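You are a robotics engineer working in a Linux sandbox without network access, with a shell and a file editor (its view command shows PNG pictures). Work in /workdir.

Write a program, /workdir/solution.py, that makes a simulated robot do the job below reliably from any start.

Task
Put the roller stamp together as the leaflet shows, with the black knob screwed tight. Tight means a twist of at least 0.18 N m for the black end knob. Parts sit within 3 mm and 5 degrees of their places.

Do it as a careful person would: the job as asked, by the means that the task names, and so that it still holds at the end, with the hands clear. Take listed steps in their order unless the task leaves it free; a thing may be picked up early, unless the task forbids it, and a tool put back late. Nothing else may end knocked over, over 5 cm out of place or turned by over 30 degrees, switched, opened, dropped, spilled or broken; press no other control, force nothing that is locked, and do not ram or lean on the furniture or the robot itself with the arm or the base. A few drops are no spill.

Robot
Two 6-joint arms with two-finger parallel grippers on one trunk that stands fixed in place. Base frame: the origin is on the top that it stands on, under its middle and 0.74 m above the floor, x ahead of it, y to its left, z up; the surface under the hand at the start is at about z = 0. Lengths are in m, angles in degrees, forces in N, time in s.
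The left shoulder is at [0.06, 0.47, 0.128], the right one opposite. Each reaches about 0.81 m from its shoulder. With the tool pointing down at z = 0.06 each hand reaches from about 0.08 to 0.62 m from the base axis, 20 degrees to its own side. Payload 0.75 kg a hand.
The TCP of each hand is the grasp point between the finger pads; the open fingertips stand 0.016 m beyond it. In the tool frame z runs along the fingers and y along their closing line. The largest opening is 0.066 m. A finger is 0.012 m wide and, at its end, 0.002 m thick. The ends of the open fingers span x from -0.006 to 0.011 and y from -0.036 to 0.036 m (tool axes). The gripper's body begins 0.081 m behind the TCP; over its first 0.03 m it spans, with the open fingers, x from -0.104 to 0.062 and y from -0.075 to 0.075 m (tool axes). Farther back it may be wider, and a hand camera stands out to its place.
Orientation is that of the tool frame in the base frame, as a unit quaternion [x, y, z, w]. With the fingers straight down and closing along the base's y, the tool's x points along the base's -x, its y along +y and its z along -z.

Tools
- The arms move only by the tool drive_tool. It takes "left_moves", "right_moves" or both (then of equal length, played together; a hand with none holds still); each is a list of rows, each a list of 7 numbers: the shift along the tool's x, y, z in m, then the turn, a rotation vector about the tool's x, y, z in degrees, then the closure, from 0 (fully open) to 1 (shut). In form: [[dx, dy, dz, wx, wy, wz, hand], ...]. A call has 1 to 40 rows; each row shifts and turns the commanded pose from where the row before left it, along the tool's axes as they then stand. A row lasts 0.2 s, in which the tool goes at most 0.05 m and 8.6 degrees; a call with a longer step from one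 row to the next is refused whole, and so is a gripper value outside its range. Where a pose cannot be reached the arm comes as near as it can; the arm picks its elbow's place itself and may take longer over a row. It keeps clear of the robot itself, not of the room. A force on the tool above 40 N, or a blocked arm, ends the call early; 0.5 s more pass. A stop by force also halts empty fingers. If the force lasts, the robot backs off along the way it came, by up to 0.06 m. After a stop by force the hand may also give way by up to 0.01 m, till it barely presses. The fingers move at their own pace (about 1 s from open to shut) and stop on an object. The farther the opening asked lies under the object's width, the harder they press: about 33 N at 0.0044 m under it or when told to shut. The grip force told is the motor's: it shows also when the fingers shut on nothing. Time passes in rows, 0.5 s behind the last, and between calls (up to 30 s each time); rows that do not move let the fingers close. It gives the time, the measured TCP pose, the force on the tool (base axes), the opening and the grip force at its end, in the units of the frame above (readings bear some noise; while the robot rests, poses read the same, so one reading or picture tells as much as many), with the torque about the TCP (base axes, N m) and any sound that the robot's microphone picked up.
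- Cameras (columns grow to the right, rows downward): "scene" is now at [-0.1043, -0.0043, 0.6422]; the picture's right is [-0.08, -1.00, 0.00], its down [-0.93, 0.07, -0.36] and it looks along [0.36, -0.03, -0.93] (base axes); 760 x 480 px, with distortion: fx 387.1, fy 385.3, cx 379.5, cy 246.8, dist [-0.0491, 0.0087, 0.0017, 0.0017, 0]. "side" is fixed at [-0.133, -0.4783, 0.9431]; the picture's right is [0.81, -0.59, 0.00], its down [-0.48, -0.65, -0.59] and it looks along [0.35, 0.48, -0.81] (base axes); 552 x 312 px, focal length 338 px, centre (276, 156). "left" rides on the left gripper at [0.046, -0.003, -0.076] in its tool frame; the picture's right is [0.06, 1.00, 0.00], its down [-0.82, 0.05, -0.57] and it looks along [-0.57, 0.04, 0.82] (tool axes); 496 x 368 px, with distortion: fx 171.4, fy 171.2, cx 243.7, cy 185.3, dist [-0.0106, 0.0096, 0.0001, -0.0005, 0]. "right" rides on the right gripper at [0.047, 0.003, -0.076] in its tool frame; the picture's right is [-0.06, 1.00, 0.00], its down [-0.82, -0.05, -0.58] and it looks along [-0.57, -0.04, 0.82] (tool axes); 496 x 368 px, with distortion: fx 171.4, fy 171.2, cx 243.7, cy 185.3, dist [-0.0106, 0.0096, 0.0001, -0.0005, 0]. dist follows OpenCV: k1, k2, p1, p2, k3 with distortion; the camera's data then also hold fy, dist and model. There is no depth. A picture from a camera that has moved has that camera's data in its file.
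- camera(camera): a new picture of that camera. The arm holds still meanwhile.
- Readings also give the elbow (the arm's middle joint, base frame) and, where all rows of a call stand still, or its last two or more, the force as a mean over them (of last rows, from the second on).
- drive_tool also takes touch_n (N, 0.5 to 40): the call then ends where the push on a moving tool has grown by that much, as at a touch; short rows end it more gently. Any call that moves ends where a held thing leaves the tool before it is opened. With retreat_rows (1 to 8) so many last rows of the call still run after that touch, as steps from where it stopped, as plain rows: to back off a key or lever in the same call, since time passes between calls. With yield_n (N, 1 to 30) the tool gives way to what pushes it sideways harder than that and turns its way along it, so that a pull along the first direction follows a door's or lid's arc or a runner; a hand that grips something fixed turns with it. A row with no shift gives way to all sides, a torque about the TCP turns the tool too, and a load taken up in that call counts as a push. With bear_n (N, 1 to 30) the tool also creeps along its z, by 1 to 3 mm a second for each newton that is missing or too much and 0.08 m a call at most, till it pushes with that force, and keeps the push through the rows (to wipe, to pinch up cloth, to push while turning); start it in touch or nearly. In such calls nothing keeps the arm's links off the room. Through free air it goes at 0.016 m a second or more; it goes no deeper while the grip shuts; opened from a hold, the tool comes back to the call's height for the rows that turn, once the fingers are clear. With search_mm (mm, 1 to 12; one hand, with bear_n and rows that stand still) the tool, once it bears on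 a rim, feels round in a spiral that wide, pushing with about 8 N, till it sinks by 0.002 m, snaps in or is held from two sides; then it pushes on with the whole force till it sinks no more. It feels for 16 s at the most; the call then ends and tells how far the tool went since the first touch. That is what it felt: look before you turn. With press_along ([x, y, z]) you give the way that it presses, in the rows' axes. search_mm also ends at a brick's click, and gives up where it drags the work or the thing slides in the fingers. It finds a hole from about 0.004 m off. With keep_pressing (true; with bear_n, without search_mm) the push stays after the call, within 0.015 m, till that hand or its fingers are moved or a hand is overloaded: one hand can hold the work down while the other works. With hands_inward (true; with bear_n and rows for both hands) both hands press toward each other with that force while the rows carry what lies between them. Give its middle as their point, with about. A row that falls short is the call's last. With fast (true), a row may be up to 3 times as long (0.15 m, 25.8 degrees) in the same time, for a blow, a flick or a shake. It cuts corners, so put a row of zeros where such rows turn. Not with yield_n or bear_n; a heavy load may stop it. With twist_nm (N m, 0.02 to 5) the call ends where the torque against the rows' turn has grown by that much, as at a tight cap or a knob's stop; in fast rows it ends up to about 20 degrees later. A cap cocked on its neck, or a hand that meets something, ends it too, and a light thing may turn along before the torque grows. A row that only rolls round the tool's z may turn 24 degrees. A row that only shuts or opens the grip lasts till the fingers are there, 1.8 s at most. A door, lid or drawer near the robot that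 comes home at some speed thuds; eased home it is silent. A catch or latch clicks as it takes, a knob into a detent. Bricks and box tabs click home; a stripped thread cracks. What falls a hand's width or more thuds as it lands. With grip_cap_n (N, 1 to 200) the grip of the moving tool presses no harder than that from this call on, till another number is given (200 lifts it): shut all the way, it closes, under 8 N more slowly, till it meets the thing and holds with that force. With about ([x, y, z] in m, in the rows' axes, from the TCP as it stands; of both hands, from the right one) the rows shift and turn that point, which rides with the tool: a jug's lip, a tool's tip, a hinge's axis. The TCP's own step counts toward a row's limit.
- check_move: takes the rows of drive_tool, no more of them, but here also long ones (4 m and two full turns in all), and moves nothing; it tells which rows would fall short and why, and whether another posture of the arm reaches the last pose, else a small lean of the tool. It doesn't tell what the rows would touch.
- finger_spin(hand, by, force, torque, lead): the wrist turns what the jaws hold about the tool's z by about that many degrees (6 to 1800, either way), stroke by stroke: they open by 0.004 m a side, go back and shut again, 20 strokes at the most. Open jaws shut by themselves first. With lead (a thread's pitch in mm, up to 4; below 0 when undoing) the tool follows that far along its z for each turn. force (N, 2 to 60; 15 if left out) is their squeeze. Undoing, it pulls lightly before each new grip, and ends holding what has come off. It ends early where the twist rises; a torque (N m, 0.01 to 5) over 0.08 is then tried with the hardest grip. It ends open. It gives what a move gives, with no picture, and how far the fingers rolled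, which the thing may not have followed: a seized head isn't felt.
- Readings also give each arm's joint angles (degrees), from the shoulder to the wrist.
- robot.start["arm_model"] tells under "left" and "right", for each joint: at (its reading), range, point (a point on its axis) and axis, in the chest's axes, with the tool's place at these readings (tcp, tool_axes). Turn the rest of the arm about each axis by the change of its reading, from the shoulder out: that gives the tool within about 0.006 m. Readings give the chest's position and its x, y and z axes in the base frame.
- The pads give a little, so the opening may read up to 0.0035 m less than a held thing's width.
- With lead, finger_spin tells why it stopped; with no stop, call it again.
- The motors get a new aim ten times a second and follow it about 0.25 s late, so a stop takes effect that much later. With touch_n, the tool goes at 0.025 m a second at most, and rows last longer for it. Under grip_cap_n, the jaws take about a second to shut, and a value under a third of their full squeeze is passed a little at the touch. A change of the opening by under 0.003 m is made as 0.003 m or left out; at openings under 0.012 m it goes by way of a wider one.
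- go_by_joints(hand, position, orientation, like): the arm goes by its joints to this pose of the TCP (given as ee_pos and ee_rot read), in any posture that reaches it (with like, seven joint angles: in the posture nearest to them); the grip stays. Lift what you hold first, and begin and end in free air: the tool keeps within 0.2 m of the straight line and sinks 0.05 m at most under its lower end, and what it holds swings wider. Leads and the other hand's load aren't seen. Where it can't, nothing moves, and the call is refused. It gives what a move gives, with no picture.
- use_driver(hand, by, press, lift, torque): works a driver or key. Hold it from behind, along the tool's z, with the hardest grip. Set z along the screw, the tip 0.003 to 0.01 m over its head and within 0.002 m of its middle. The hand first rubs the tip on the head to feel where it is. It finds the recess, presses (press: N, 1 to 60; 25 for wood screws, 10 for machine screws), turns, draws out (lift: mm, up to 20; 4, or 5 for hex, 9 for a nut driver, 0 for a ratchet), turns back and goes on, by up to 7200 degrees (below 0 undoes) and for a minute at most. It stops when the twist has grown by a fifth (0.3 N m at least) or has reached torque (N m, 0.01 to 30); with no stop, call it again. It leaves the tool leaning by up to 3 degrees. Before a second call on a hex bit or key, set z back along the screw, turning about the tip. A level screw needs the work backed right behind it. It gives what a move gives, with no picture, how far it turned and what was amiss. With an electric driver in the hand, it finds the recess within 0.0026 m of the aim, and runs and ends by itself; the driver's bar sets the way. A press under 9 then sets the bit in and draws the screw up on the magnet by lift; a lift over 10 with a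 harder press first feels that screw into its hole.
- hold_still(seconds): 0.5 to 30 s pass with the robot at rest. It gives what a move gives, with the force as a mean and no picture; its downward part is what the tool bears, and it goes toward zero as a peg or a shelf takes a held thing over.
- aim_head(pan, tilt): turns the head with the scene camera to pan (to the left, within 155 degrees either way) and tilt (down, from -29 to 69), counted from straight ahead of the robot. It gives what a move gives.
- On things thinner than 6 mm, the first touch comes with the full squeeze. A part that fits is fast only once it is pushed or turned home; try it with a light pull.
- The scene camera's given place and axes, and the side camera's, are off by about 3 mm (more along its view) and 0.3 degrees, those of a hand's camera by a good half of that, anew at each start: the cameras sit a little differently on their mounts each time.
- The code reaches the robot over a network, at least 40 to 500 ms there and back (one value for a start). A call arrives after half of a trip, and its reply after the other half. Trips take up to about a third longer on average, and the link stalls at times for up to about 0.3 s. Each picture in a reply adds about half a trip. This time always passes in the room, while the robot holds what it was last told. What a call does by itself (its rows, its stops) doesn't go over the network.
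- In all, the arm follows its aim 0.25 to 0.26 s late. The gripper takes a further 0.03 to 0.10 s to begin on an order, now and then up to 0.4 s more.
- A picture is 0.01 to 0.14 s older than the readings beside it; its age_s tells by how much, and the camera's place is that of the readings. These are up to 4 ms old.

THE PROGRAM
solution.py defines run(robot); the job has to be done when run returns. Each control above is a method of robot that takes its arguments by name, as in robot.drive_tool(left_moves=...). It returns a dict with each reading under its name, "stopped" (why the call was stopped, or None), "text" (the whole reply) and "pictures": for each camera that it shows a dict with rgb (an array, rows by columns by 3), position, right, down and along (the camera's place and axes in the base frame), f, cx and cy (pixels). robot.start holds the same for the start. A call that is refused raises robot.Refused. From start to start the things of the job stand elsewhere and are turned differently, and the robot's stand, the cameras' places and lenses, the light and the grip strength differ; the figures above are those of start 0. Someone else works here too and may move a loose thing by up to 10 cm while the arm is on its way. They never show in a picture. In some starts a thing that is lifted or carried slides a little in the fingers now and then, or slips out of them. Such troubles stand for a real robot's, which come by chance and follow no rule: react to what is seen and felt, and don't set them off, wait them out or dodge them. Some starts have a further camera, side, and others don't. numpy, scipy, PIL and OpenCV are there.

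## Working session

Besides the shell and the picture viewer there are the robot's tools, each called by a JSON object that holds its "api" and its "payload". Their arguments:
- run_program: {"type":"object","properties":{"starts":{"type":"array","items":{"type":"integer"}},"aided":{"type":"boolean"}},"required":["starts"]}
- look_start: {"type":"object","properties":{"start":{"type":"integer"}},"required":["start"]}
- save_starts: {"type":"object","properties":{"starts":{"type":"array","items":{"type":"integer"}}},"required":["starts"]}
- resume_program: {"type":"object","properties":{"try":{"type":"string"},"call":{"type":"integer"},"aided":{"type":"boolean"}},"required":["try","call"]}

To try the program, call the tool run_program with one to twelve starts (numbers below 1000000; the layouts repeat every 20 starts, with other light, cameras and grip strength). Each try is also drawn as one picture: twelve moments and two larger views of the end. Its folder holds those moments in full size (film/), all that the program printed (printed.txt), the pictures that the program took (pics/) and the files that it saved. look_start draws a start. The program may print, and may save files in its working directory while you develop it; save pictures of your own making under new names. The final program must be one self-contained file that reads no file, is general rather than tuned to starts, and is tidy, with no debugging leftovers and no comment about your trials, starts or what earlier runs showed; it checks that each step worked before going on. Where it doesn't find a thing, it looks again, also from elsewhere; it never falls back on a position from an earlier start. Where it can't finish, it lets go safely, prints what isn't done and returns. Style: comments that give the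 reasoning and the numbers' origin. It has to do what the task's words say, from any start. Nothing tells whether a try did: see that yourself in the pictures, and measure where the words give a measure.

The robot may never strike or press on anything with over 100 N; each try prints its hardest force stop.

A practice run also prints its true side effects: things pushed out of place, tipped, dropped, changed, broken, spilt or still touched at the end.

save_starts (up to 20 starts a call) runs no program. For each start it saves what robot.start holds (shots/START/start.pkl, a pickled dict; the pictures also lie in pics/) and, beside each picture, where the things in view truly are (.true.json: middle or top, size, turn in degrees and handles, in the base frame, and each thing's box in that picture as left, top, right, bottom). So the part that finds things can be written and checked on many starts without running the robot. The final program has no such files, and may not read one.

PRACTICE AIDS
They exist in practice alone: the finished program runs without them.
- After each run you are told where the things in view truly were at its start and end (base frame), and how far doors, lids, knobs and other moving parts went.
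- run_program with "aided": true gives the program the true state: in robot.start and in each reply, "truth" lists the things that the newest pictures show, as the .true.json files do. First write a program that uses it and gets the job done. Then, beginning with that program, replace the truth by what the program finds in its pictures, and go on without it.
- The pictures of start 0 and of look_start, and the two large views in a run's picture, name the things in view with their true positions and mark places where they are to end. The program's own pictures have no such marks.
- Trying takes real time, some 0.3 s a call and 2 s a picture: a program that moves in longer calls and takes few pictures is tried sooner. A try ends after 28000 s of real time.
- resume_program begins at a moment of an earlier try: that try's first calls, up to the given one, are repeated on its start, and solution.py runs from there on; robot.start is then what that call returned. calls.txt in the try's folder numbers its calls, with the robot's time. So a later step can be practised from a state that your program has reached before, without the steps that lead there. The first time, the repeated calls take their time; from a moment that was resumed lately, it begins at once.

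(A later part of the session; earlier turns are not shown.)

```bash
cd /workdir && sed -n 520,900p solution.py
```

```text
            shared = np.einsum("jab,jb->ja", self.doubt, slopes)
            gain = shared / ((slopes * shared).sum(1, keepdims=True) + (0.15 * DEG) ** 2)
            self.trail += gain * np.clip(stations[-1] - self.joints, -3 * DEG, 3 * DEG)[:, None]
            self.trail = np.clip(self.trail, [-6 * DEG, 0], [6 * DEG, DEG])
            self.doubt -= gain[:, :, None] * shared[:, None, :]
        return stopped

    def lose_track(self):
        """A call that ends early leaves the command where the arm has got to."""
        self.command, self.trail[:, 0] = self.joints, 0.0
        self.doubt[:, 0, 0] += DEG ** 2

    def go(self, goal, within=2 * MM, stride=30 * MM):
        """Moves until the tool is that near to the goal (in height, where it's softest, twice that) or has landed."""
        for _ in range(6):
            stopped = self.move(goal, stride)
            if stopped:
                raise Trouble(f"the {self.side} hand was stopped: {stopped}")
            if self.is_at(goal, within) or self.has_landed:
                break

    def is_at(self, goal, within):
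        return norm(gap(goal, self.pose) * [1, 1, 0.5, 0.04, 0.04, 0.04]) < within

    def roll(self, angle, **options):
        """Turns the last joint alone, which leaves the others where friction holds them. Tells whether it was stopped."""
        count = int(abs(angle) / (15 * DEG)) + 1
        stopped = self.drive([[0, 0, 0, 0, 0, angle / count / DEG]] * count + [np.zeros(6)] * 2, **options)
        self.command = self.command + [0, 0, 0, 0, 0, angle]
        if stopped:
            self.lose_track()
        return stopped

    def set_fingers(self, width):
        self.closure = float(np.clip(1 - width / OPEN, 0, 1))
        self.drive([np.zeros(6)] * 2)

    def look(self):
        """A picture of the hand's camera, at its true pose and with the fingers marked as covering it."""
        reply = self.robot.camera(camera=self.side)
        view = View(reply["pictures"][self.side])
        # The arm creeps a little even at rest; the camera's told pose says where it has got to.
        tool, jacobian = self.chain(self.joints)
        self.joints = self.joints + np.linalg.solve(jacobian, gap(tool, view.pose @ inv(self.told_mount)))
        if self.mount is None:
            # The camera sits a millimetre or two off its told place; the fingers in its picture show how.
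            view.pose = self.told_mount
            fingers = Fit([view], fingers_shape(self.width), np.eye(4), [2 * MM] * 3 + [0.2 * DEG] * 3,
                          (12, 8, 5, 3, 2, 1.5))
            self.mount = inv(fingers.pose) @ view.pose
        view.pose, view.joints, view.tool = self.pose @ self.mount, self.joints, self.pose
        for side in (1, -1):
            root = np.array([[-25, 8, -50], [25, 20, -35], [30, 30, -40], [0, 60, -60]]) * MM + Y * self.width / 2
            tip = np.array([[7.7, 0, 16.3]]) * MM + Y * self.width / 2
            corners = np.vstack([finger_lines(self.width, side).reshape(-1, 3), np.vstack([root, tip]) * [1, side, 1]])
            view.paint(view.covered, apply(self.pose, corners), 3)
        return view

    def calibrate(self, sightings, boards):
        """Fits the joints' offsets and sag, and the boards' places, to edges of the boards seen from many postures.

        A sighting holds the joints, a board's index, points on that board and the planes through the camera's
        eye on which they were seen (normals in camera axes).
        """
        spread = np.r_[[1 * DEG] * 3, [3 * DEG] * 3, [0.7 * DEG] * 6, np.tile([2.5 * MM, 2.5 * MM, 0.5 * DEG], len(boards))]

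        def residuals(scaled):
            values = scaled * spread
            self.offset, self.sag = values[:6], values[6:12]
            placed = [moved(board, np.r_[x, y, 0, 0, 0, yaw]) for board, (x, y, yaw) in zip(boards, values[12:].reshape(-1, 3))]
            self.boards = placed
            misses = [(unit(apply(inv(self.true_pose(joints)[0] @ self.mount) @ placed[index], points)) * normals).sum(1)
                      for joints, index, points, normals in sightings]
            return np.r_[np.concatenate(misses) / (0.3 * DEG), scaled]

        best = least_squares(residuals, np.zeros(len(spread)), loss="soft_l1", max_nfev=12)
        return np.median(np.abs(residuals(best.x)[:-len(spread)])) * 0.3 * DEG


class Trouble(Exception):
    """A step didn't work."""


class Blocked(Trouble):
    """A part can't be seen or got at, perhaps because another one is in the way."""


# ---------------------------------------------------------------- the things (sizes in mm, measured in pictures)

# The body's frame: origin on the table under the axle, x from the block toward the axle.
BLOCK = Prism(-112.3, -34.0, 18.2, (8.3, 4.7), 0, 56.8, bevel=1.0, pitch=2.0)
TONGUE = Prism(-60, 18, 18, (2, 17), 0, 4, pitch=3.0)
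AXLE = cylinder(5.5, 4, 57)
STUD = cylinder(3, 57, 72)
PIN = cylinder(2.2, 57, 63.7, x=-57.0)
STACK = cylinder(24, 4, 57)             # the room that the wheels take up

BOARD = Prism(-90, 90, 90, (0.01, 0.01), 0, 9, pitch=10.0)
FELT_SQUARE = Prism(-86, 86, 86, (0.01, 0.01), 0, 9, pitch=5.0)
BOARD_SHAPE = Shape(lambda eye: FELT_SQUARE.edges(eye, TOP), FELT)
RIB = Prism(32, 77, 4, (0.01, 0.01), 9, 17, pitch=4.0)      # one board has two, 32 mm to either side of its middle

# What the hands have to keep off, with a margin.
TABLE = Prism(-1000, 1000, 1000, (1, 1), -100, 0, pitch=500)
POST = cylinder(65, 0, 700)
ARM_BASE = cylinder(110, 0, 200)
LEAFLET = Prism(-20, 200, 230, (1, 1), -100, 330, pitch=50)
LEAFLET_LEAN = 26 * DEG
# The other hand, in its tool frame: fingers, rail, camera with bracket, and wrist.
HAND = [Prism(-20, 20, 45, (1, 1), -81, 16, pitch=50), Prism(-22, 22, 75, (1, 1), -111, -81, pitch=50),
        Prism(-120, 62, 38, (1, 1), -125, -72, pitch=50), cylinder(57, -300, -111)]


def clearances(points, obstacles):
    """For sets of points, the least distance of each set from each obstacle (a solid and its pose)."""
    return np.stack([solid.distance(apply(inv(placed), points)).min(-1) for solid, placed in obstacles], -1)


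class Thing(Shape):
    """A loose thing. Its frame's z is its axis and solids give its bulk.

    The fingers close along its y on a width, at the point waist, with their ends past it by one of the
    reaches: the first if there is room, since a deep grip leaves most for the thing to slide.
    """

    def __init__(self, name, outline, material, solids, width, reaches, waist=(0, 0, 0), is_round=True):
        super().__init__(outline, material)
        self.name, self.solids, self.is_round = name, solids, is_round
        self.width, self.reaches, self.waist = width * MM, np.array(reaches) * MM, np.array(waist) * MM
        self.corners = np.vstack([solid.corners for solid in solids])
        self.half_height = self.corners[:, 2].max()
        self.reversible = len(solids) == 1
        self.pose, self.was_held = None, False
        self.seat = None                # where it belongs in the body's frame
        self.gates = []                 # the ends of the shafts that it has to pass on the way there: (z, x)


def either_face(outline):
    """Extends an outline of a top face to a thing that looks the same from below."""
    def mirrored(eye):
        mirror = np.array([1, 1, 1 if eye[2] > 0 else -1])
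        return tuple(column * mirror for column in outline(eye * mirror))
    return mirrored


def make_body():
    def outline(eye):
        return joined(clear_of(BLOCK.edges(eye, ("far", "flanks")), eye, TONGUE), hollow(PIN.edges(eye, ("far",))))
    return Thing("body", outline, RED, [BLOCK, TONGUE, AXLE, STUD], 36.4, (10, 7, 4), (-62, 0, 44), is_round=False)


def make_ring(name, material, radius, thickness, edges):
    rim, bore = (cylinder(r, -thickness / 2, thickness / 2) for r in (radius, 6.2))
    outline = either_face(lambda eye: joined(rim.edges(eye, edges), hollow(bore.edges(eye, TOP))))
    return Thing(name, outline, material, [rim], 2 * radius, thickness / 2 - np.array([1.2, 2.2, 3.5]))


def make_wheel(colour, material):
    """Only its top face counts: the stamps stand out over the lower rim."""
    return make_ring(colour + " wheel", material, 22.9, 12, TOP)


def make_spacer(which):
    return make_ring(which + " spacer", WHITE, 14.1, 8, TOP + ("foot",))


def make_plate():
    slab = Prism(-44, 44, 15.9, (1, 1), -2.5, 2.5, bevel=0.8)
    holes = [cylinder(3.6, -2.5, 2.1, x) for x in (-28.7, 28.7)]
    outline = either_face(lambda eye: joined(slab.edges(eye, ("far",)), *(hollow(hole.edges(eye, TOP)) for hole in holes)))
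    return Thing("side plate", outline, RED, [slab], 31.8, (5, 3.5, 2, 1, 0.3), is_round=False)


def make_knob():
    disc, hub, bore = cylinder(12.9, -2.2, 8), cylinder(7.4, -8, -2.2), cylinder(3.0, -8, 8)
    mouth = either_face(lambda eye: hollow(bore.edges(eye, TOP)))

    def outline(eye):
        return joined(clear_of(disc.edges(eye, SILHOUETTE), eye, hub), clear_of(hub.edges(eye, SILHOUETTE), eye, disc), mouth(eye))
    return Thing("knob", outline, GLOSSY_BLACK, [disc, hub], 25.8, (7.5, 5.2, 3), (0, 0, 2.9))


# ---------------------------------------------------------------- finding things from above

CELL = 1.5 * MM
GRID = np.stack(np.meshgrid(np.arange(-0.06, 0.62, CELL), np.arange(-0.62, 0.62, CELL), [0.0], indexing="ij"), -1)[:, :, 0]


def cells(points):
    """(column, row) in the grid under these points."""
    return (np.asarray(points)[..., 1::-1] - GRID[0, 0, 1::-1]) / CELL


def around(place, radius):
    return norm(GRID[..., :2] - place[:2], axis=-1) < radius


def from_above(view, height):
    """The picture laid onto the grid at that height, and where it has anything to show."""
    pixels = view.pixels(GRID + Z * height)
    return view.colours(pixels), view.shows(pixels)


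def stencil(outline_points):
    """A kernel that takes the mean over a convex outline round the origin."""
    size = int(np.abs(outline_points[:, :2]).max() / CELL) + 8
    hull = cv2.convexHull(np.round((outline_points[:, 1::-1] / CELL + size) * 16).astype(np.int32))
    return cv2.fillConvexPoly(np.zeros((2 * size + 1,) * 2, np.float32), hull, 1.0, shift=4)


def blob_score(likeness, mask, border=0.5):
    """How fully the material fills the mask at each place, less a share of how much of it lies just outside."""
    outside = cv2.dilate(mask, np.ones((11, 11))) - cv2.dilate(mask, np.ones((5, 5)))
    return cv2.filter2D(likeness.astype(np.float32), -1, mask / mask.sum() - border * outside / outside.sum())


def peaks(score, least, count, apart):
    """The best places of a score map, as (row, column)."""
    score, found = score.copy(), []
    while len(found) < count and score.max() > least:
        row, column = np.unravel_index(np.argmax(score), score.shape)
        found.append((row, column))
        cv2.circle(score, (int(column), int(row)), int(apart / CELL), 0, -1)
    return found


def find_boards(view):
    """The two felt-covered boards, the left one first."""
    rgb, seen = from_above(view, BOARD.top)
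    felt = (cv2.blur(FELT(cv2.blur(rgb, (3, 3))) * (rgb.max(-1) > 0.25) * seen, (3, 3)) > 0.5).astype(np.uint8)
    _, labels, stats, _ = cv2.connectedComponentsWithStats(felt)
    boards = []
    for label in 1 + np.argsort(-stats[1:, cv2.CC_STAT_AREA])[:4]:
        centre, size, angle = cv2.minAreaRect((GRID[labels == label][:, :2] / MM).astype(np.float32))
        if 150 < min(size) and max(size) < 200:
            guess = upright(np.r_[centre, 0] * MM, wrapped(4 * angle * DEG) / 4)
            boards.append(Fit([view], BOARD_SHAPE, guess, [10 * MM, 10 * MM, 0.1 * MM, 1e-3, 1e-3, 5 * DEG], (5, 3, 2, 1.5)).pose)
    return sorted(boards[:2], key=lambda board: -board[1, 3])


def find_ribs(view, boards):
    """The board that has the ribs and their two poses on it: the side of a board that shows most bare wood there."""
    crest = np.linspace(36 * MM, 73 * MM, 20)[:, None] * X + RIB.top * Z
    sides = [(index, [upright((0, 0, 0), quarter * 90 * DEG) @ shift(Y * y * MM) for y in (32, -32)])
             for index in range(len(boards)) for quarter in range(4)]
    return max(sides, key=lambda side: WOOD(view.colours(view.pixels([apply(boards[side[0]] @ rib, crest) for rib in side[1]]))).sum())


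def find_leaflet(view):
    """The middle of the leaflet's foot, with x pointing under the leaflet.

    Its bottom row has a red drawing larger than any real part; the foot is the long edge from shadow
    to white a few centimetres in front of that.
    """
    rgb, seen = from_above(view, 0.0)
    _, _, stats, centres = cv2.connectedComponentsWithStats(((RED(rgb) > 0.5) & seen & (GRID[..., 0] > 0.28)).astype(np.uint8))
    wide = [i for i in range(1, len(stats)) if stats[i, cv2.CC_STAT_WIDTH] * CELL > 0.14 and stats[i, cv2.CC_STAT_AREA] * CELL ** 2 > 0.006]
    if not wide:
        return None
    drawing = GRID[tuple(np.round(centres[wide[0]][::-1]).astype(int))]
    rise = np.clip(ndimage.gaussian_filter(rgb.min(-1), 1.5, order=(1, 0)), -0.02, 0.02)
    feet = [upright(drawing, yaw * DEG) @ shift([-ahead, 0.1, 0])
            for yaw in np.arange(-15, 15.1, 1.0) for ahead in np.arange(0.05, 0.10, CELL)]
    line = np.linspace(-0.19, 0.19, 100)[:, None] * Y
    return max(feet, key=lambda foot: ndimage.map_coordinates(rise, cells(apply(foot, line)).T[::-1], order=1).sum())


def find_body(view, body, fitted, ground):
    """The upright body's pose: its silhouette is tried on the red patches, turned every way.

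    Once wheels hide the tongue, it is their colours that tell the front from the back.
    """
    height = 30 * MM
    rgb, seen = from_above(view, height)
    red, wheels = RED(rgb) * seen * ground, np.max([material(rgb) for material in (TEAL, YELLOW, PINK)], axis=0) * seen
    pieces = [(BLOCK.corners, 1.0), (TONGUE.corners, 1.0)]
    pieces += [(apply(part.seat, part.corners), 1.0 if part.material is RED else 2.0) for part in fitted]
    best, found = 0.55, None
    for row, column in peaks(cv2.GaussianBlur(red.astype(np.float32), (0, 0), 12), 0.3, 2, 50 * MM):
        window = np.s_[max(row - 90, 0):row + 90, max(column - 90, 0):column + 90]
        for yaw in np.arange(0, 360, 6) * DEG:
            trial = upright(GRID[row, column], yaw) @ shift(X * 60 * MM)
            mask = np.zeros((201, 201), np.float32)
            for corners, label in sorted(pieces, key=lambda piece: -norm(apply(trial, piece[0].mean(0)) - view.eye)):
                rays = apply(trial, corners) - view.eye
                shadow = view.eye + rays * (height - view.eye[2]) / rays[:, 2:]
                hull = cv2.convexHull(np.round((cells(shadow) - [column, row] + 100) * 16).astype(np.int32))
                cv2.fillConvexPoly(mask, hull, label, shift=4)
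            score = blob_score(red[window], np.float32(mask == 1))
            if (mask == 2).any():
                score += 0.4 * blob_score(wheels[window], np.float32(mask == 2), 0)
            if score.max() > best:
                at = np.unravel_index(np.argmax(score), score.shape)
                best, found = score.max(), shift(GRID[window][at] - GRID[row, column]) @ trial
    if found is None:
        return None
    return Fit([view], body, found, [4 * MM, 4 * MM, 0.1 * MM, 1e-3, 1e-3, 4 * DEG], (3, 2, 1.5)).pose


def find_part(view, part, ground):
    """Places on that ground where the part seems to lie, the likeliest first."""
    height = 17 * MM
    rgb, seen = from_above(view, height)
    rim, yaws = part.solids[0].corners, np.zeros(1) if part.is_round else np.arange(0, 180, 7.5) * DEG
    if part.material is WHITE:
        # A white ring hardly stands out from the table, but its dark hole with white all round does.
        pale = rgb.min(-1) * GREY(rgb)
        ring = [np.roll(pale, np.round(10 * MM / CELL * np.array([np.cos(a), np.sin(a)])).astype(int), (0, 1))
                for a in np.arange(12) * 30 * DEG]
        scores = [2 * (np.sort(ring, axis=0)[1:6].mean(0) - cv2.blur(rgb.max(-1), (3, 3))) + 0.25]
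    else:
        likeness = part.material(rgb) * seen
        scores = [blob_score(likeness, stencil(0.9 * rim @ turn(Z * yaw).T), 0.8) for yaw in yaws]
    best = np.max(scores, axis=0) * seen * ground
    found = peaks(best, 0.4, 3, 0.9 * np.ptp(rim[:, 0]))
    return [upright(GRID[at] + Z * (height - part.half_height / 2), yaws[np.argmax([score[at] for score in scores])]) for at in found]


def find_stud(view, guess):
    """The stud's middle: the grey patch in the red side plate, within 6 mm of the guess. None if there is no such patch."""
    cell = 0.25 * MM
    offsets = np.stack(np.meshgrid(*[np.arange(-36, 37) * cell] * 2, [0.0]), -1)[:, :, 0]
    for radius in (9 * MM, 6 * MM):
        pixels = view.pixels(guess + offsets)
        red, green, _ = np.moveaxis(view.colours(pixels), -1, 0)
        grey = ramp((red - green) / (red + green + 0.01), 0.3, 0.12) * view.shows(pixels) * (norm(offsets, axis=-1) < radius)
        # Seen from straight above, the stud and the hole round it cover 40 square millimetres.
        if not 15 < grey.sum() * (cell / MM) ** 2 < 80:
            return None
        guess = guess + np.tensordot(grey, offsets) / grey.sum()
    return guess


def measure(views, part, guess, supports):
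    """The best fit of a part that lies near the guess: flat, tilted over an edge, on its side or upside down.

    From above, the knob looks much the same either way up, so a fit also has to rest on one of the supports.
    """
    def merit(fit):
        hover = abs(clearances(apply(fit.pose, part.corners), supports).min())
        return fit.score - 0.08 * ramp(hover, 2 * MM, 6 * MM)

    tilts = [(0, 1), (25, 6), (55, 6), (90, 8), (180, 1)] if part.is_round else [(0, 1), (18, 6)]
    yaw = turn(Z * heading(guess[:3, 0]))
    starts = [guess[:3, :3]] + [turn(turn(Z * way) @ X * tilt * DEG) @ yaw
                                for tilt, count in tilts for way in np.arange(count) * 2 * np.pi / count]
    spread = [8 * MM] * 3 + [25 * DEG] * 3
    fit = max((Fit(views, part, pose(start, apply(guess, part.waist)) @ shift(-part.waist), spread) for start in starts), key=merit)
    if part.reversible and fit.pose[2, 2] < 0:
        fit.pose = fit.pose @ pose(turn(X * np.pi))
    if part.is_round:
        # With the frame's y level, a grip across it takes a tilted part at equal heights.
        axis = fit.pose[:3, 2]
        fit.pose[:3, :3] = turn(Z * heading(axis)) @ turn(Y * angle_between(axis, Z))
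    return fit


# ---------------------------------------------------------------- the job

TRAVEL_HEIGHT = 0.115           # of the TCP: a part in the fingers then clears the stud by 2 cm
RUN_UP = 28 * MM                # from where the fingers come straight in: the thickest part, and some room
SURE = 0.25                     # share of an outline that has to show as edges for a fit to count
STEEPEST = 50 * DEG             # lean of the hand at which its camera comes down to the height of its fingertips
TIGHT = 0.18                    # N m, from the task
PITCH = 1 * MM                  # of the stud's M6 thread
STROKE = 120 * DEG              # a roll of the wrist that keeps the camera's bracket away from the other hand
CIRCLE = np.arange(0, 360, 15) * DEG


def spread_out(poses, points):
    """The points as they lie at each of the poses."""
    poses = np.asarray(poses)
    return points @ poses[:, :3, :3].transpose(0, 2, 1) + poses[:, None, :3, 3]


def crowding(room, scale, overlap=0.0):
    """A cost for each candidate that rises steeply as it comes near to obstacles; infinite beyond that overlap."""
    return np.where(room.min(-1) > -overlap, np.exp(-np.maximum(room, -overlap) / scale).sum(-1), np.inf)


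def tilt_of(tool):
```

```bash
cd /workdir && sed -n 900,1330p solution.py
```

```text
def tilt_of(tool):
    return angle_between(tool[:3, 2], -Z)


def slant_of(grip):
    """How far a held part's axis is from the fingers' direction."""
    return angle_between(grip[:3, 2], -Z)


def lies_at(view, thing, placed):
    """Whether this picture by itself shows the thing at that pose."""
    return Fit([view], thing, placed, [MM] * 3 + [2 * DEG] * 3, (2, 1.5)).score > 0.7 * SURE


class Job:
    def __init__(self, robot):
        self.robot = robot
        self.left, self.right = self.arms = Arm(robot, "left"), Arm(robot, "right")
        self.body, self.plate, self.knob = make_body(), make_plate(), make_knob()
        # The leaflet's order, from the bottom up.
        rings = [make_wheel("teal", TEAL), make_spacer("first"), make_wheel("yellow", YELLOW), make_spacer("second"),
                 make_wheel("pink", PINK)]
        height = TONGUE.top
        for ring in rings:
            ring.seat = shift(Z * (height + ring.half_height))
            ring.gates = [(STUD.top, 0.0), (AXLE.top, 0.0)]
            height += 2 * ring.half_height
        self.plate.seat = shift([-28.6 * MM, 0, AXLE.top + self.plate.half_height])
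        self.knob.seat = shift(Z * (AXLE.top + 2 * self.plate.half_height + self.knob.half_height))
        self.plate.gates = [(STUD.top, 0.0), (PIN.top, PIN.middle[0])]
        self.loose, self.fitted = rings + [self.plate, self.knob], []
        self.laid_aside = []
        self.setbacks, self.chance = 0, np.random.default_rng(0)        # mishaps since the last part went on
        self.screwed = 0.0              # how far the knob has gone down the thread
        self.twist = 0.0                # that the knob has been seen to take
        self.boards = self.ribs = self.leaflet = self.workplace = None

    # ------------------------------------------------------------ getting about

    def other(self, arm):
        return self.arms[1 - self.arms.index(arm)]

    def supports(self, arm):
        """What parts can lie on, as pairs of a solid and its pose."""
        found = [(TABLE, np.eye(4))]
        if self.ribs is not None:
            found += [(BOARD, board) for board in arm.boards] + [(RIB, arm.boards[self.ribs[0]] @ rib) for rib in self.ribs[1]]
        return found

    def obstacles(self, arm, without=()):
        """Everything known, as pairs of a solid and its pose."""
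        found = self.supports(arm) + [(POST, np.eye(4))] + [(ARM_BASE, shift(each.base)) for each in self.arms]
        if self.leaflet is not None:
            found.append((LEAFLET, self.leaflet @ pose(turn(Y * LEAFLET_LEAN))))
        found += [(solid, self.other(arm).pose) for solid in HAND]
        without = (*without, arm.load)
        placed = [(thing, thing.pose) for thing in [self.body] + self.loose if thing.pose is not None]
        placed += [(part, self.body.pose @ part.seat) for part in self.fitted if self.body not in without]
        return found + [(solid, where) for thing, where in placed if thing not in without for solid in thing.solids]

    @staticmethod
    def bulk(arm):
        """Points all over the hand and what it holds, in the tool frame."""
        points = hand_points(arm.width)
        return points if arm.load is None else np.vstack([points, apply(arm.grip, arm.load.corners[::3])])

    def room_along(self, arm, joints, waypoints, points, obstacles):
        """The points' least clearance from each obstacle on a way through the waypoints; -1 if there is no such way."""
        stations = [joints]
        for waypoint in waypoints:
            leg = arm.path(stations[-1], waypoint, 15 * MM)
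            if leg is None:
                return -1.0
            stations += leg
        return clearances(spread_out([arm.true_pose(joints)[0] for joints in stations[1:]], points), obstacles).min(0)

    def routes(self, arm, goal):
        """Ways to the goal, the short ones first: up, across and down, if need be by a place where the hand can turn."""
        start = arm.pose
        if norm(start[:2, 3] - goal[:2, 3]) < 0.06:
            yield [goal]
        places = [np.array([x, y * np.sign(arm.base[1])]) for x in (0.2, 0.23, 0.28) for y in (-0.06, 0.04, 0.14, 0.24)]
        places.sort(key=lambda place: norm(place - start[:2, 3]) + norm(place - goal[:2, 3]))
        # The body stays low if it can, so that it would land on its foot if it slipped.
        for height in (start[2, 3] if arm.load is self.body else TRAVEL_HEIGHT) + np.array([0, 0.02, 0.05, 0.08]):
            up, over = (shift(Z * max(height - end[2, 3], 0)) @ end for end in (start, goal))
            # A stretched arm can't rise straight up.
            drawn_in = shift(unit((arm.base - start[:3, 3]) * [1, 1, 0]) * 0.03) @ up
            for first in (up, drawn_in):
                yield [first, over, goal]
                for place in places:
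                    yield [first, pose(start[:3, :3], [*place, height]), pose(goal[:3, :3], [*place, height]), over, goal]

    def travel(self, arm, goal, within=2 * MM):
        points, obstacles = self.bulk(arm), self.obstacles(arm)
        # The ends are given, so a way can't be expected to have more room than they do.
        ends = clearances(spread_out([arm.pose, goal], points), obstacles).min(0)
        ways = ((route, share) for share in (0.5, 0.15) for route in self.routes(arm, goal))
        for route, share in ways:
            wanted = np.minimum(share * np.minimum(ends, 24 * MM), ends - 2 * MM)
            if np.all(self.room_along(arm, arm.joints, route, points, obstacles) > wanted):
                for waypoint, following in zip(route, route[1:]):
                    if norm(gap(waypoint, following)) > MM and norm(gap(arm.pose, waypoint)) > 3 * MM:
                        arm.go(waypoint, 8 * MM, stride=45 * MM)
                return arm.go(goal, within)
        raise Trouble(f"the {arm.side} hand has no free way to {np.round(goal[:3, 3], 3)}")

    def park(self, arm):
        """Ahead of its own shoulder, where the arm hides nothing and is out of the other's way."""
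        goal = pose(pointing_down(np.pi), arm.base + [0.3, 0, 0.22])
        if norm(gap(arm.pose, goal)[:3]) > 30 * MM:
            self.travel(arm, goal, 10 * MM)

    def choose(self, arm, tools, costs, turning=0.05, onward=None):
        """The index of the cheapest tool pose that the arm can reach, with a small price on the wrist's turning.

        onward may give for each pose a second one that the arm has to get to from there.
        """
        best, lowest = None, np.inf
        # Once things keep going wrong, the costs are shaken a little, so that the same choice isn't made again.
        costs = costs + self.chance.uniform(0, 0.2 * np.clip(self.setbacks - 1, 0, 4), len(costs))
        for index in np.argsort(costs)[:300]:
            if costs[index] >= lowest:
                break
            # The hand comes to it from above. The margin is for what later measurements change.
            goals = [tools[index]] + ([onward[index]] if onward else [])
            stations = [arm.solve(shift(Z * rise) @ goal, margin=7 * DEG)
                        for goal in goals for rise in (max(TRAVEL_HEIGHT - goal[2, 3], 0), 0)]
            if all(joints is not None for joints in stations):
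                cost = costs[index] + turning * np.abs(np.diff([arm.joints] + stations[1::2], axis=0))[:, 3:].sum()
                # Near the end of the reach, a millimetre costs the elbow a degree.
                cost += 4 * ramp(min(joints[2] for joints in stations), 35 * DEG, 25 * DEG)
                if cost < lowest:
                    best, lowest = index, cost
        if best is None:
            raise Blocked(f"the {arm.side} hand finds no room near {np.round(tools[0][:3, 3], 3)}")
        return best

    def look(self, arm):
        return arm.look() if arm.load is None else self.measure_grip(arm)

    def look_at(self, arm, target, distance, earlier=(), sides=CIRCLE):
        """A hand camera's picture of the target, from a direction some 35 degrees off those of the earlier views."""
        # The free part of the picture is ahead of the fingers: round 10 degrees off the tool's axis, or 0 with a load.
        sight = turn(Y * (-10 * DEG if arm.load is None else 0)) @ Z
        tools = [pose(pointing_down(side, lean * DEG), target) @ shift(-distance * sight - [0.046, 0, -0.076])
                 for side in sides for lean in (0, -15, 20)]
        costs = crowding(clearances(spread_out(tools, self.bulk(arm)), self.obstacles(arm)) - 8 * MM, 8 * MM)
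        for i, tool in enumerate(tools):
            apart = min([angle_between(tool[:3, :3] @ sight, target - view.eye) for view in earlier], default=np.pi)
            costs[i] += 0.5 * tilt_of(tool) + 3 * max(35 * DEG - apart, 0)
        self.travel(arm, tools[self.choose(arm, tools, costs, 0.1)], 5 * MM)
        return self.look(arm)

    # ------------------------------------------------------------ finding things

    def overviews(self):
        """Pictures of the head's camera with the arms parked: straight ahead first, then turned a little."""
        for arm in self.arms:
            self.park(arm)
        for pan, tilt in ((0, 66), (15, 60), (-15, 60)):
            self.robot.aim_head(pan=pan, tilt=tilt)
            reply = self.robot.camera(camera="scene")
            yield View(reply["pictures"]["scene"])

    def ground(self):
        """Where loose things can lie: on or near the boards or between them, but not in the robot or the leaflet."""
        middle = shift((self.boards[0][:3, 3] + self.boards[1][:3, 3]) / 2)
        ground = np.any([BOARD.distance(apply(inv(place), GRID)) < 0.15 for place in (*self.boards, middle)], axis=0)
        ground &= ~around(np.zeros(3), 0.06) & ~around(self.left.base, 0.12) & ~around(self.right.base, 0.12)
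        behind, aside, _ = np.moveaxis(apply(inv(self.leaflet), GRID), -1, 0)
        return ground & ((behind < -10 * MM) | (np.abs(aside) > 0.22 + 0.25 * behind))

    def hide_body(self, view):
        for solid in (BLOCK, TONGUE, STUD, STACK if self.fitted else AXLE):
            view.paint(view.covered, apply(self.body.pose, solid.corners), 2)
        return view

    def is_over_seat(self, part, within):
        return part.pose is not None and norm(gap(self.body.pose @ part.seat, part.pose)[:2]) < within

    def is_on(self, part):
        """Whether a part's pose is that of a fitted one.

        The knob only has to be on the stud. A plate that missed the pin would lie on its end, 7 degrees aslant.
        """
        if not self.is_over_seat(part, 7 * MM):
            return False
        lift, slant = part.pose[2, 3] - part.seat[2, 3], angle_between(part.pose[:3, 2], Z)
        return lift > -5 * MM if part is self.knob else lift < 3.5 * MM and slant < (4 if part is self.plate else 10) * DEG

    def survey(self):
        """Rough places of everything."""
        for view in self.overviews():
            boards, leaflet = find_boards(view), find_leaflet(view)
            if len(boards) == 2 and leaflet is not None:
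                self.boards = self.left.boards = self.right.boards = boards
                self.leaflet, self.ribs = leaflet, find_ribs(view, boards)
                if self.update(view):
                    return
        raise Trouble("the boards, the leaflet or the body aren't to be seen")

    def update(self, view):
        """Takes the rough places of the body and the loose parts from an overview. Tells whether it shows the body."""
        ground = self.ground()
        body = find_body(view, self.body, self.fitted, ground)
        if body is None:
            return False
        self.body.pose = body
        self.hide_body(view)
        for i, part in enumerate(self.loose):
            places = find_part(view, part, ground)[sum(other.material is part.material for other in self.loose[:i]):]
            # What was left on the body can't be told from it at this distance.
            if not self.is_over_seat(part, 20 * MM):
                part.pose = places[0] if places else None
        return True

    def calibrate(self, arm):
        """Shows the boards to the hand's camera from the postures that it will work in, and fits the arm to them."""
        own = self.arms.index(arm)
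        centre, inward = self.boards[own][:3, 3], -np.sign(arm.base[1])
        middle = np.array([0.2, 0.0, 0.0])
        # (where, camera's heading mirrored for the left arm, lean): first the own board from high above.
        tour = [(centre + Z * 0.17, 180, 0), (centre + Z * 0.17, 230, 0), (centre + Z * 0.17, 280, 0),
                (centre + Z * 0.11, 100, 0), (centre + Z * 0.11, 160, 20), (centre + Z * 0.11, 230, -20),
                (middle + Z * 0.14, 270, 0), (middle + Z * 0.14, 180, 0), (middle + Z * 0.12, 90, 0)]
        detour = [(place + Z * 0.03, side + 25, lean) for place, side, lean in tour]
        sightings, miss = [], np.inf
        for stop, (place, side, lean) in enumerate(tour + detour):
            if stop >= len(tour) and len(sightings) >= 7:
                break
            try:
                self.travel(arm, pose(pointing_down(inward * side * DEG, lean * DEG), place), 10 * MM)
            except Trouble as trouble:
                continue
            view = arm.look()
            rough = len(sightings) < 3
            for index in [own] if rough else [0, 1]:
                spread, reaches = ((20 * MM, 4 * DEG), (25, 18, 12, 8, 5, 3, 2, 1.5)) if rough else ((5 * MM, DEG), (8, 5, 3, 2, 1.5))
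                fit = Fit([view], BOARD_SHAPE, arm.boards[index], np.repeat(spread, 3), reaches)
                if fit.score > SURE and fit.count > 25:
                    points, across, _, offsets, strength = match_edges(view, BOARD_SHAPE, fit.pose, 1.5)
                    good = np.flatnonzero((strength > 0.25) & (np.abs(offsets) < 0.7))[::2]
                    sightings.append((view.joints, index, apply(inv(fit.pose), points[good]), unit(across[good]) @ view.pose[:3, :3]))
            if sightings:
                miss = arm.calibrate(sightings, self.boards)
        if len(sightings) < 5 or miss > 0.2 * DEG:
            raise Trouble(f"the {arm.side} hand's camera doesn't see the boards well enough")
        self.park(arm)

    def guesses(self, arm, part):
        """Places to try for a part: where it was, what the head's camera shows, the stud, what the hand's camera shows."""
        if part.pose is not None:
            yield part.pose
        ground = self.ground() & around(arm.base, 0.62)
        view = next(self.overviews())
        self.update(view)
        yield from find_part(view, part, ground)
        if part is self.loose[0] and part.was_held:
            yield self.body.pose @ shift([part.seat[0, 3], 0, AXLE.top + 3 * MM + part.half_height])
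        views = []
        for _ in range(3):
            views.append(self.hide_body(self.look_at(arm, arm.boards[self.arms.index(arm)][:3, 3], 0.22, views)))
            yield from find_part(views[-1], part, ground)[:2]

    def sight(self, arm, part, guess):
        """Two close pictures of a part near the guess and its pose in them, or None if it isn't there."""
        views = [self.look_at(arm, guess[:3, 3], 0.135)]
        places = find_part(views[0], part, around(guess[:3, 3], 25 * MM))
        fit = max((measure(views, part, place, self.supports(arm)) for place in [guess] + places[:1]), key=lambda fit: fit.score)
        if fit.score > 0.8 * SURE:
            views.append(self.look_at(arm, fit.pose[:3, 3], 0.125, views))
            fit = measure(views, part, fit.pose, self.supports(arm))
            # Seen edge-on, a ring's outline fits any straight edge, but it does so from one side only.
            if fit.score > SURE and all(lies_at(view, part, fit.pose) for view in views):
                return views, fit.pose

    def locate(self, arm, part):
        """Measures the part's pose, and its neighbours', and returns the pictures.

        Where the fingers would find no room, the search goes on: it may be a look-alike, or have a twin.
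        """
        crowded = []
        for guess in self.guesses(arm, part):
            if any(norm(gap(guess, place)[:2]) < 15 * MM for place in crowded):
                continue
            try:
                sighting = self.sight(arm, part, guess)
            except Trouble as trouble:
                continue
            if sighting is None:
                continue
            views, part.pose = sighting
            for other in self.loose:
                if other is not part and other.pose is not None and norm(gap(other.pose, part.pose)[:3]) < 0.1:
                    near = measure(views, other, other.pose, self.supports(arm))
                    if norm(gap(near.pose, part.pose)[:3]) < 5 * MM:
                        other.pose = crowded[0] if crowded else None        # the twins have changed roles
                    elif near.score > SURE:
                        other.pose = near.pose
            with contextlib.suppress(Blocked):
                if self.is_on(part) or self.plan_grip(arm, part):
                    return views
            crowded.append(part.pose)
        part.pose = crowded[0] if crowded else None
        raise Blocked(f"the {part.name} " + ("can't be got at" if crowded else "isn't to be found"))

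    # ------------------------------------------------------------ handling parts

    def plan_grip(self, arm, part, destination=None):
        """The part's pose in the tool frame and the opening for the roomiest grip, as square to the part as can be."""
        options = []
        for side in CIRCLE if part.is_round else (0, np.pi):
            for lean in np.arange(-150, 151, 7.5) * DEG:
                if tilt_of(part.pose @ pose(pointing_down(side, lean))) > STEEPEST:
                    continue
                for rank, reach in enumerate(part.reaches):
                    grip = shift([PAD, 0, TIP - reach]) @ inv(pose(pointing_down(side, lean), part.waist))
                    options.append((grip, 0.25 * rank + 2 * abs(lean) + 0.5 * (lean != 0)))
        tools = [part.pose @ inv(grip) for grip, _ in options]
        onward = None if destination is None else [destination @ inv(grip) for grip, _ in options] * 2
        obstacles, costs, openings = self.obstacles(arm), [], part.width + np.array([13, 7]) * MM
        for opening in openings:
            # The hand needs room on its way in, too. The arm is soft enough for a fingertip to brush something.
            points = np.vstack([hand_points(opening), hand_points(opening) - Z * RUN_UP])
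            costs += list(crowding(clearances(spread_out(tools, points), obstacles), 2.5 * MM, 1.5 * MM)
                          + [cost for _, cost in options])
        best = self.choose(arm, tools * 2, np.array(costs), onward=onward)
        return options[best % len(tools)][0], openings[best // len(tools)]

    def holds(self, arm, part):
        """The opening reads up to 3.5 mm under a held width."""
        return -5 * MM < arm.width - part.width < 2 * MM

    def measure_grip(self, arm, fresh=False):
        """Fits the held part's pose in the tool frame. Returns the picture with the part marked as covering it."""
        part, view = arm.load, arm.look()
        own = copy.copy(view)
        own.pose = arm.mount
        shape = Shape(part.outline, part.material, in_hand=True)
        if fresh and part is self.knob:
            # Seen from the side and this close, its hub shows which way up it really is.
            flipped = arm.grip @ shift(part.waist) @ pose(turn(Y * np.pi)) @ shift(-part.waist)
            scores = [Fit([own], shape, grip, [1.5 * MM, 0.5 * MM, 1.5 * MM] + [2 * DEG] * 3).score for grip in (arm.grip, flipped)]
            arm.grip = flipped if scores[1] > scores[0] + 0.05 else arm.grip
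        # The pads centre and square the part along their closing line; it can slide and pivot between them.
        spread = [3 * MM, 0.5 * MM, 2 * MM, 3 * DEG, 10 * DEG, 2 * DEG]
        fit = max((Fit([own], shape, arm.grip, spread, start=moved(arm.grip, np.r_[0, 0, 0, 0, pivot * DEG, 0]))
                   for pivot in (0, -20, 20)), key=lambda fit: fit.score)
        if not self.holds(arm, part) or fit.score < 0.7 * SURE:
            raise Trouble(f"the {part.name} doesn't sit in the fingers")
        arm.grip = fit.pose
        for solid in part.solids:
            view.paint(view.covered, apply(view.tool @ arm.grip, solid.corners), 3)
        return view

    def pick(self, arm, part, views, destination=None):
        """Grips and lifts a thing that has just been measured in these views."""
        grip, opening = self.plan_grip(arm, part, destination)
        arm.set_fingers(opening)
        self.travel(arm, part.pose @ inv(grip) @ shift(Z * -RUN_UP))
        spread = [3 * MM] * 3 + ([0.3 * DEG] * 2 + [3 * DEG] if part is self.body else [5 * DEG] * 3)
        # Look again on the way in and just before closing: the part may have been moved meanwhile.
        for back in (12 * MM, 0.0, 0.0):
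            views.append(arm.look())
            fit = Fit(views[-3:], part, part.pose, spread, (5, 3, 2, 1.5))
            if not lies_at(views[-1], part, fit.pose):
                raise Trouble(f"the {part.name} is no longer where it was")
            part.pose = fit.pose
            goal = part.pose @ inv(grip) @ shift(Z * -back)
            if not arm.is_at(goal, 0.8 * MM):
                arm.go(goal, 0.8 * MM, stride=8 * MM)
        arm.set_fingers(0)
        if not self.holds(arm, part):
            raise Trouble(f"the fingers missed the {part.name}")
        arm.load, arm.grip, part.was_held = part, grip, True
        rise = 25 * MM
        if part is not self.body and self.is_over_seat(part, 20 * MM):
            rise = max(rise, STUD.top + 15 * MM - part.pose[2, 3])
        arm.go(shift(Z * rise) @ arm.pose, 5 * MM, stride=8 * MM)
        self.measure_grip(arm, fresh=True)

    def let_go(self, arm, rise=25 * MM):
        """Opens a little and draws the fingers back."""
        if arm.load is not None:
            arm.load.pose = arm.pose @ arm.grip
        if arm.closure == 1:
            arm.set_fingers(min(max(arm.width + 10 * MM, 35 * MM), OPEN))
        arm.load = None
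        arm.move(arm.pose @ shift(Z * -rise), 10 * MM, free=False)

    def set_down(self, arm, where):
        """Lowers the load to that pose, and 2 mm more so that it's sure to rest there, and lets go."""
        self.travel(arm, shift(Z * 25 * MM) @ where @ inv(arm.grip), 5 * MM)
        with contextlib.suppress(Trouble):      # what sits askew beyond measuring has to be put down all the same
            self.measure_grip(arm)
        tool = pose(arm.pose[:3, :3], where[:3, 3] - arm.pose[:3, :3] @ arm.grip[:3, 3])
        tool[2, 3] += apply(where, arm.load.corners)[:, 2].min() - apply(tool @ arm.grip, arm.load.corners)[:, 2].min()
        arm.go(shift(Z * 5 * MM) @ tool, 2 * MM, 8 * MM)
        arm.move(shift(Z * -2 * MM) @ tool, 3 * MM, free=False)
        self.let_go(arm)

    def lay_down(self, arm):
        """Lays the load on a free patch of felt: upright if the hand can lean that far, else on its side, else as it is.

        Let go within 28 degrees of upright, even the knob falls back onto its hub; it would take 39 to tip it.
        """
        part, board = arm.load, arm.boards[self.arms.index(arm)]
        slant = np.arctan2(arm.grip[0, 2], -arm.grip[2, 2])
        rests = [(quarters * np.sign(slant) * 90 * DEG + miss, 3 * quarters + 4 * abs(miss))
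                 for quarters in range(3) for miss in np.arange(-28, 29, 7) * DEG]
        rests = sorted((rest for rest in rests if abs(slant - rest[0]) <= STEEPEST), key=lambda rest: rest[1])
        options = []
        for rest, cost in rests[:9]:
            for side in CIRCLE[::2]:
                turned = pose(pointing_down(side, slant - rest) @ arm.grip[:3, :3])
                height = BOARD.top - apply(turned, part.corners)[:, 2].min()
                options += [(shift(apply(board, [x, y, 0]) + Z * height) @ turned, cost)
                            for x in np.linspace(-0.05, 0.05, 5) for y in np.linspace(-0.05, 0.05, 5)]
        places = [place for place, _ in options]
        tools, obstacles = [place @ inv(arm.grip) for place in places], self.obstacles(arm)
        costs = crowding(clearances(spread_out(tools, hand_points(part.width + 8 * MM)), obstacles), 2.5 * MM)
        # The next grip needs room all round, and a part that hangs over the board's edge would tip.
        beside = [each for each in obstacles if each[0] not in (TABLE, BOARD)]
        costs += crowding(clearances(spread_out(places, part.corners[::5]), beside) - 4 * MM, 12 * MM)
        costs += [cost + 10 * norm(place[:2, 3] - board[:2, 3]) * (1 if part.is_round else 2) for place, cost in options]
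        self.set_down(arm, places[self.choose(arm, tools, costs)])

    # ------------------------------------------------------------ the workplace

    def body_is_handy(self):
```

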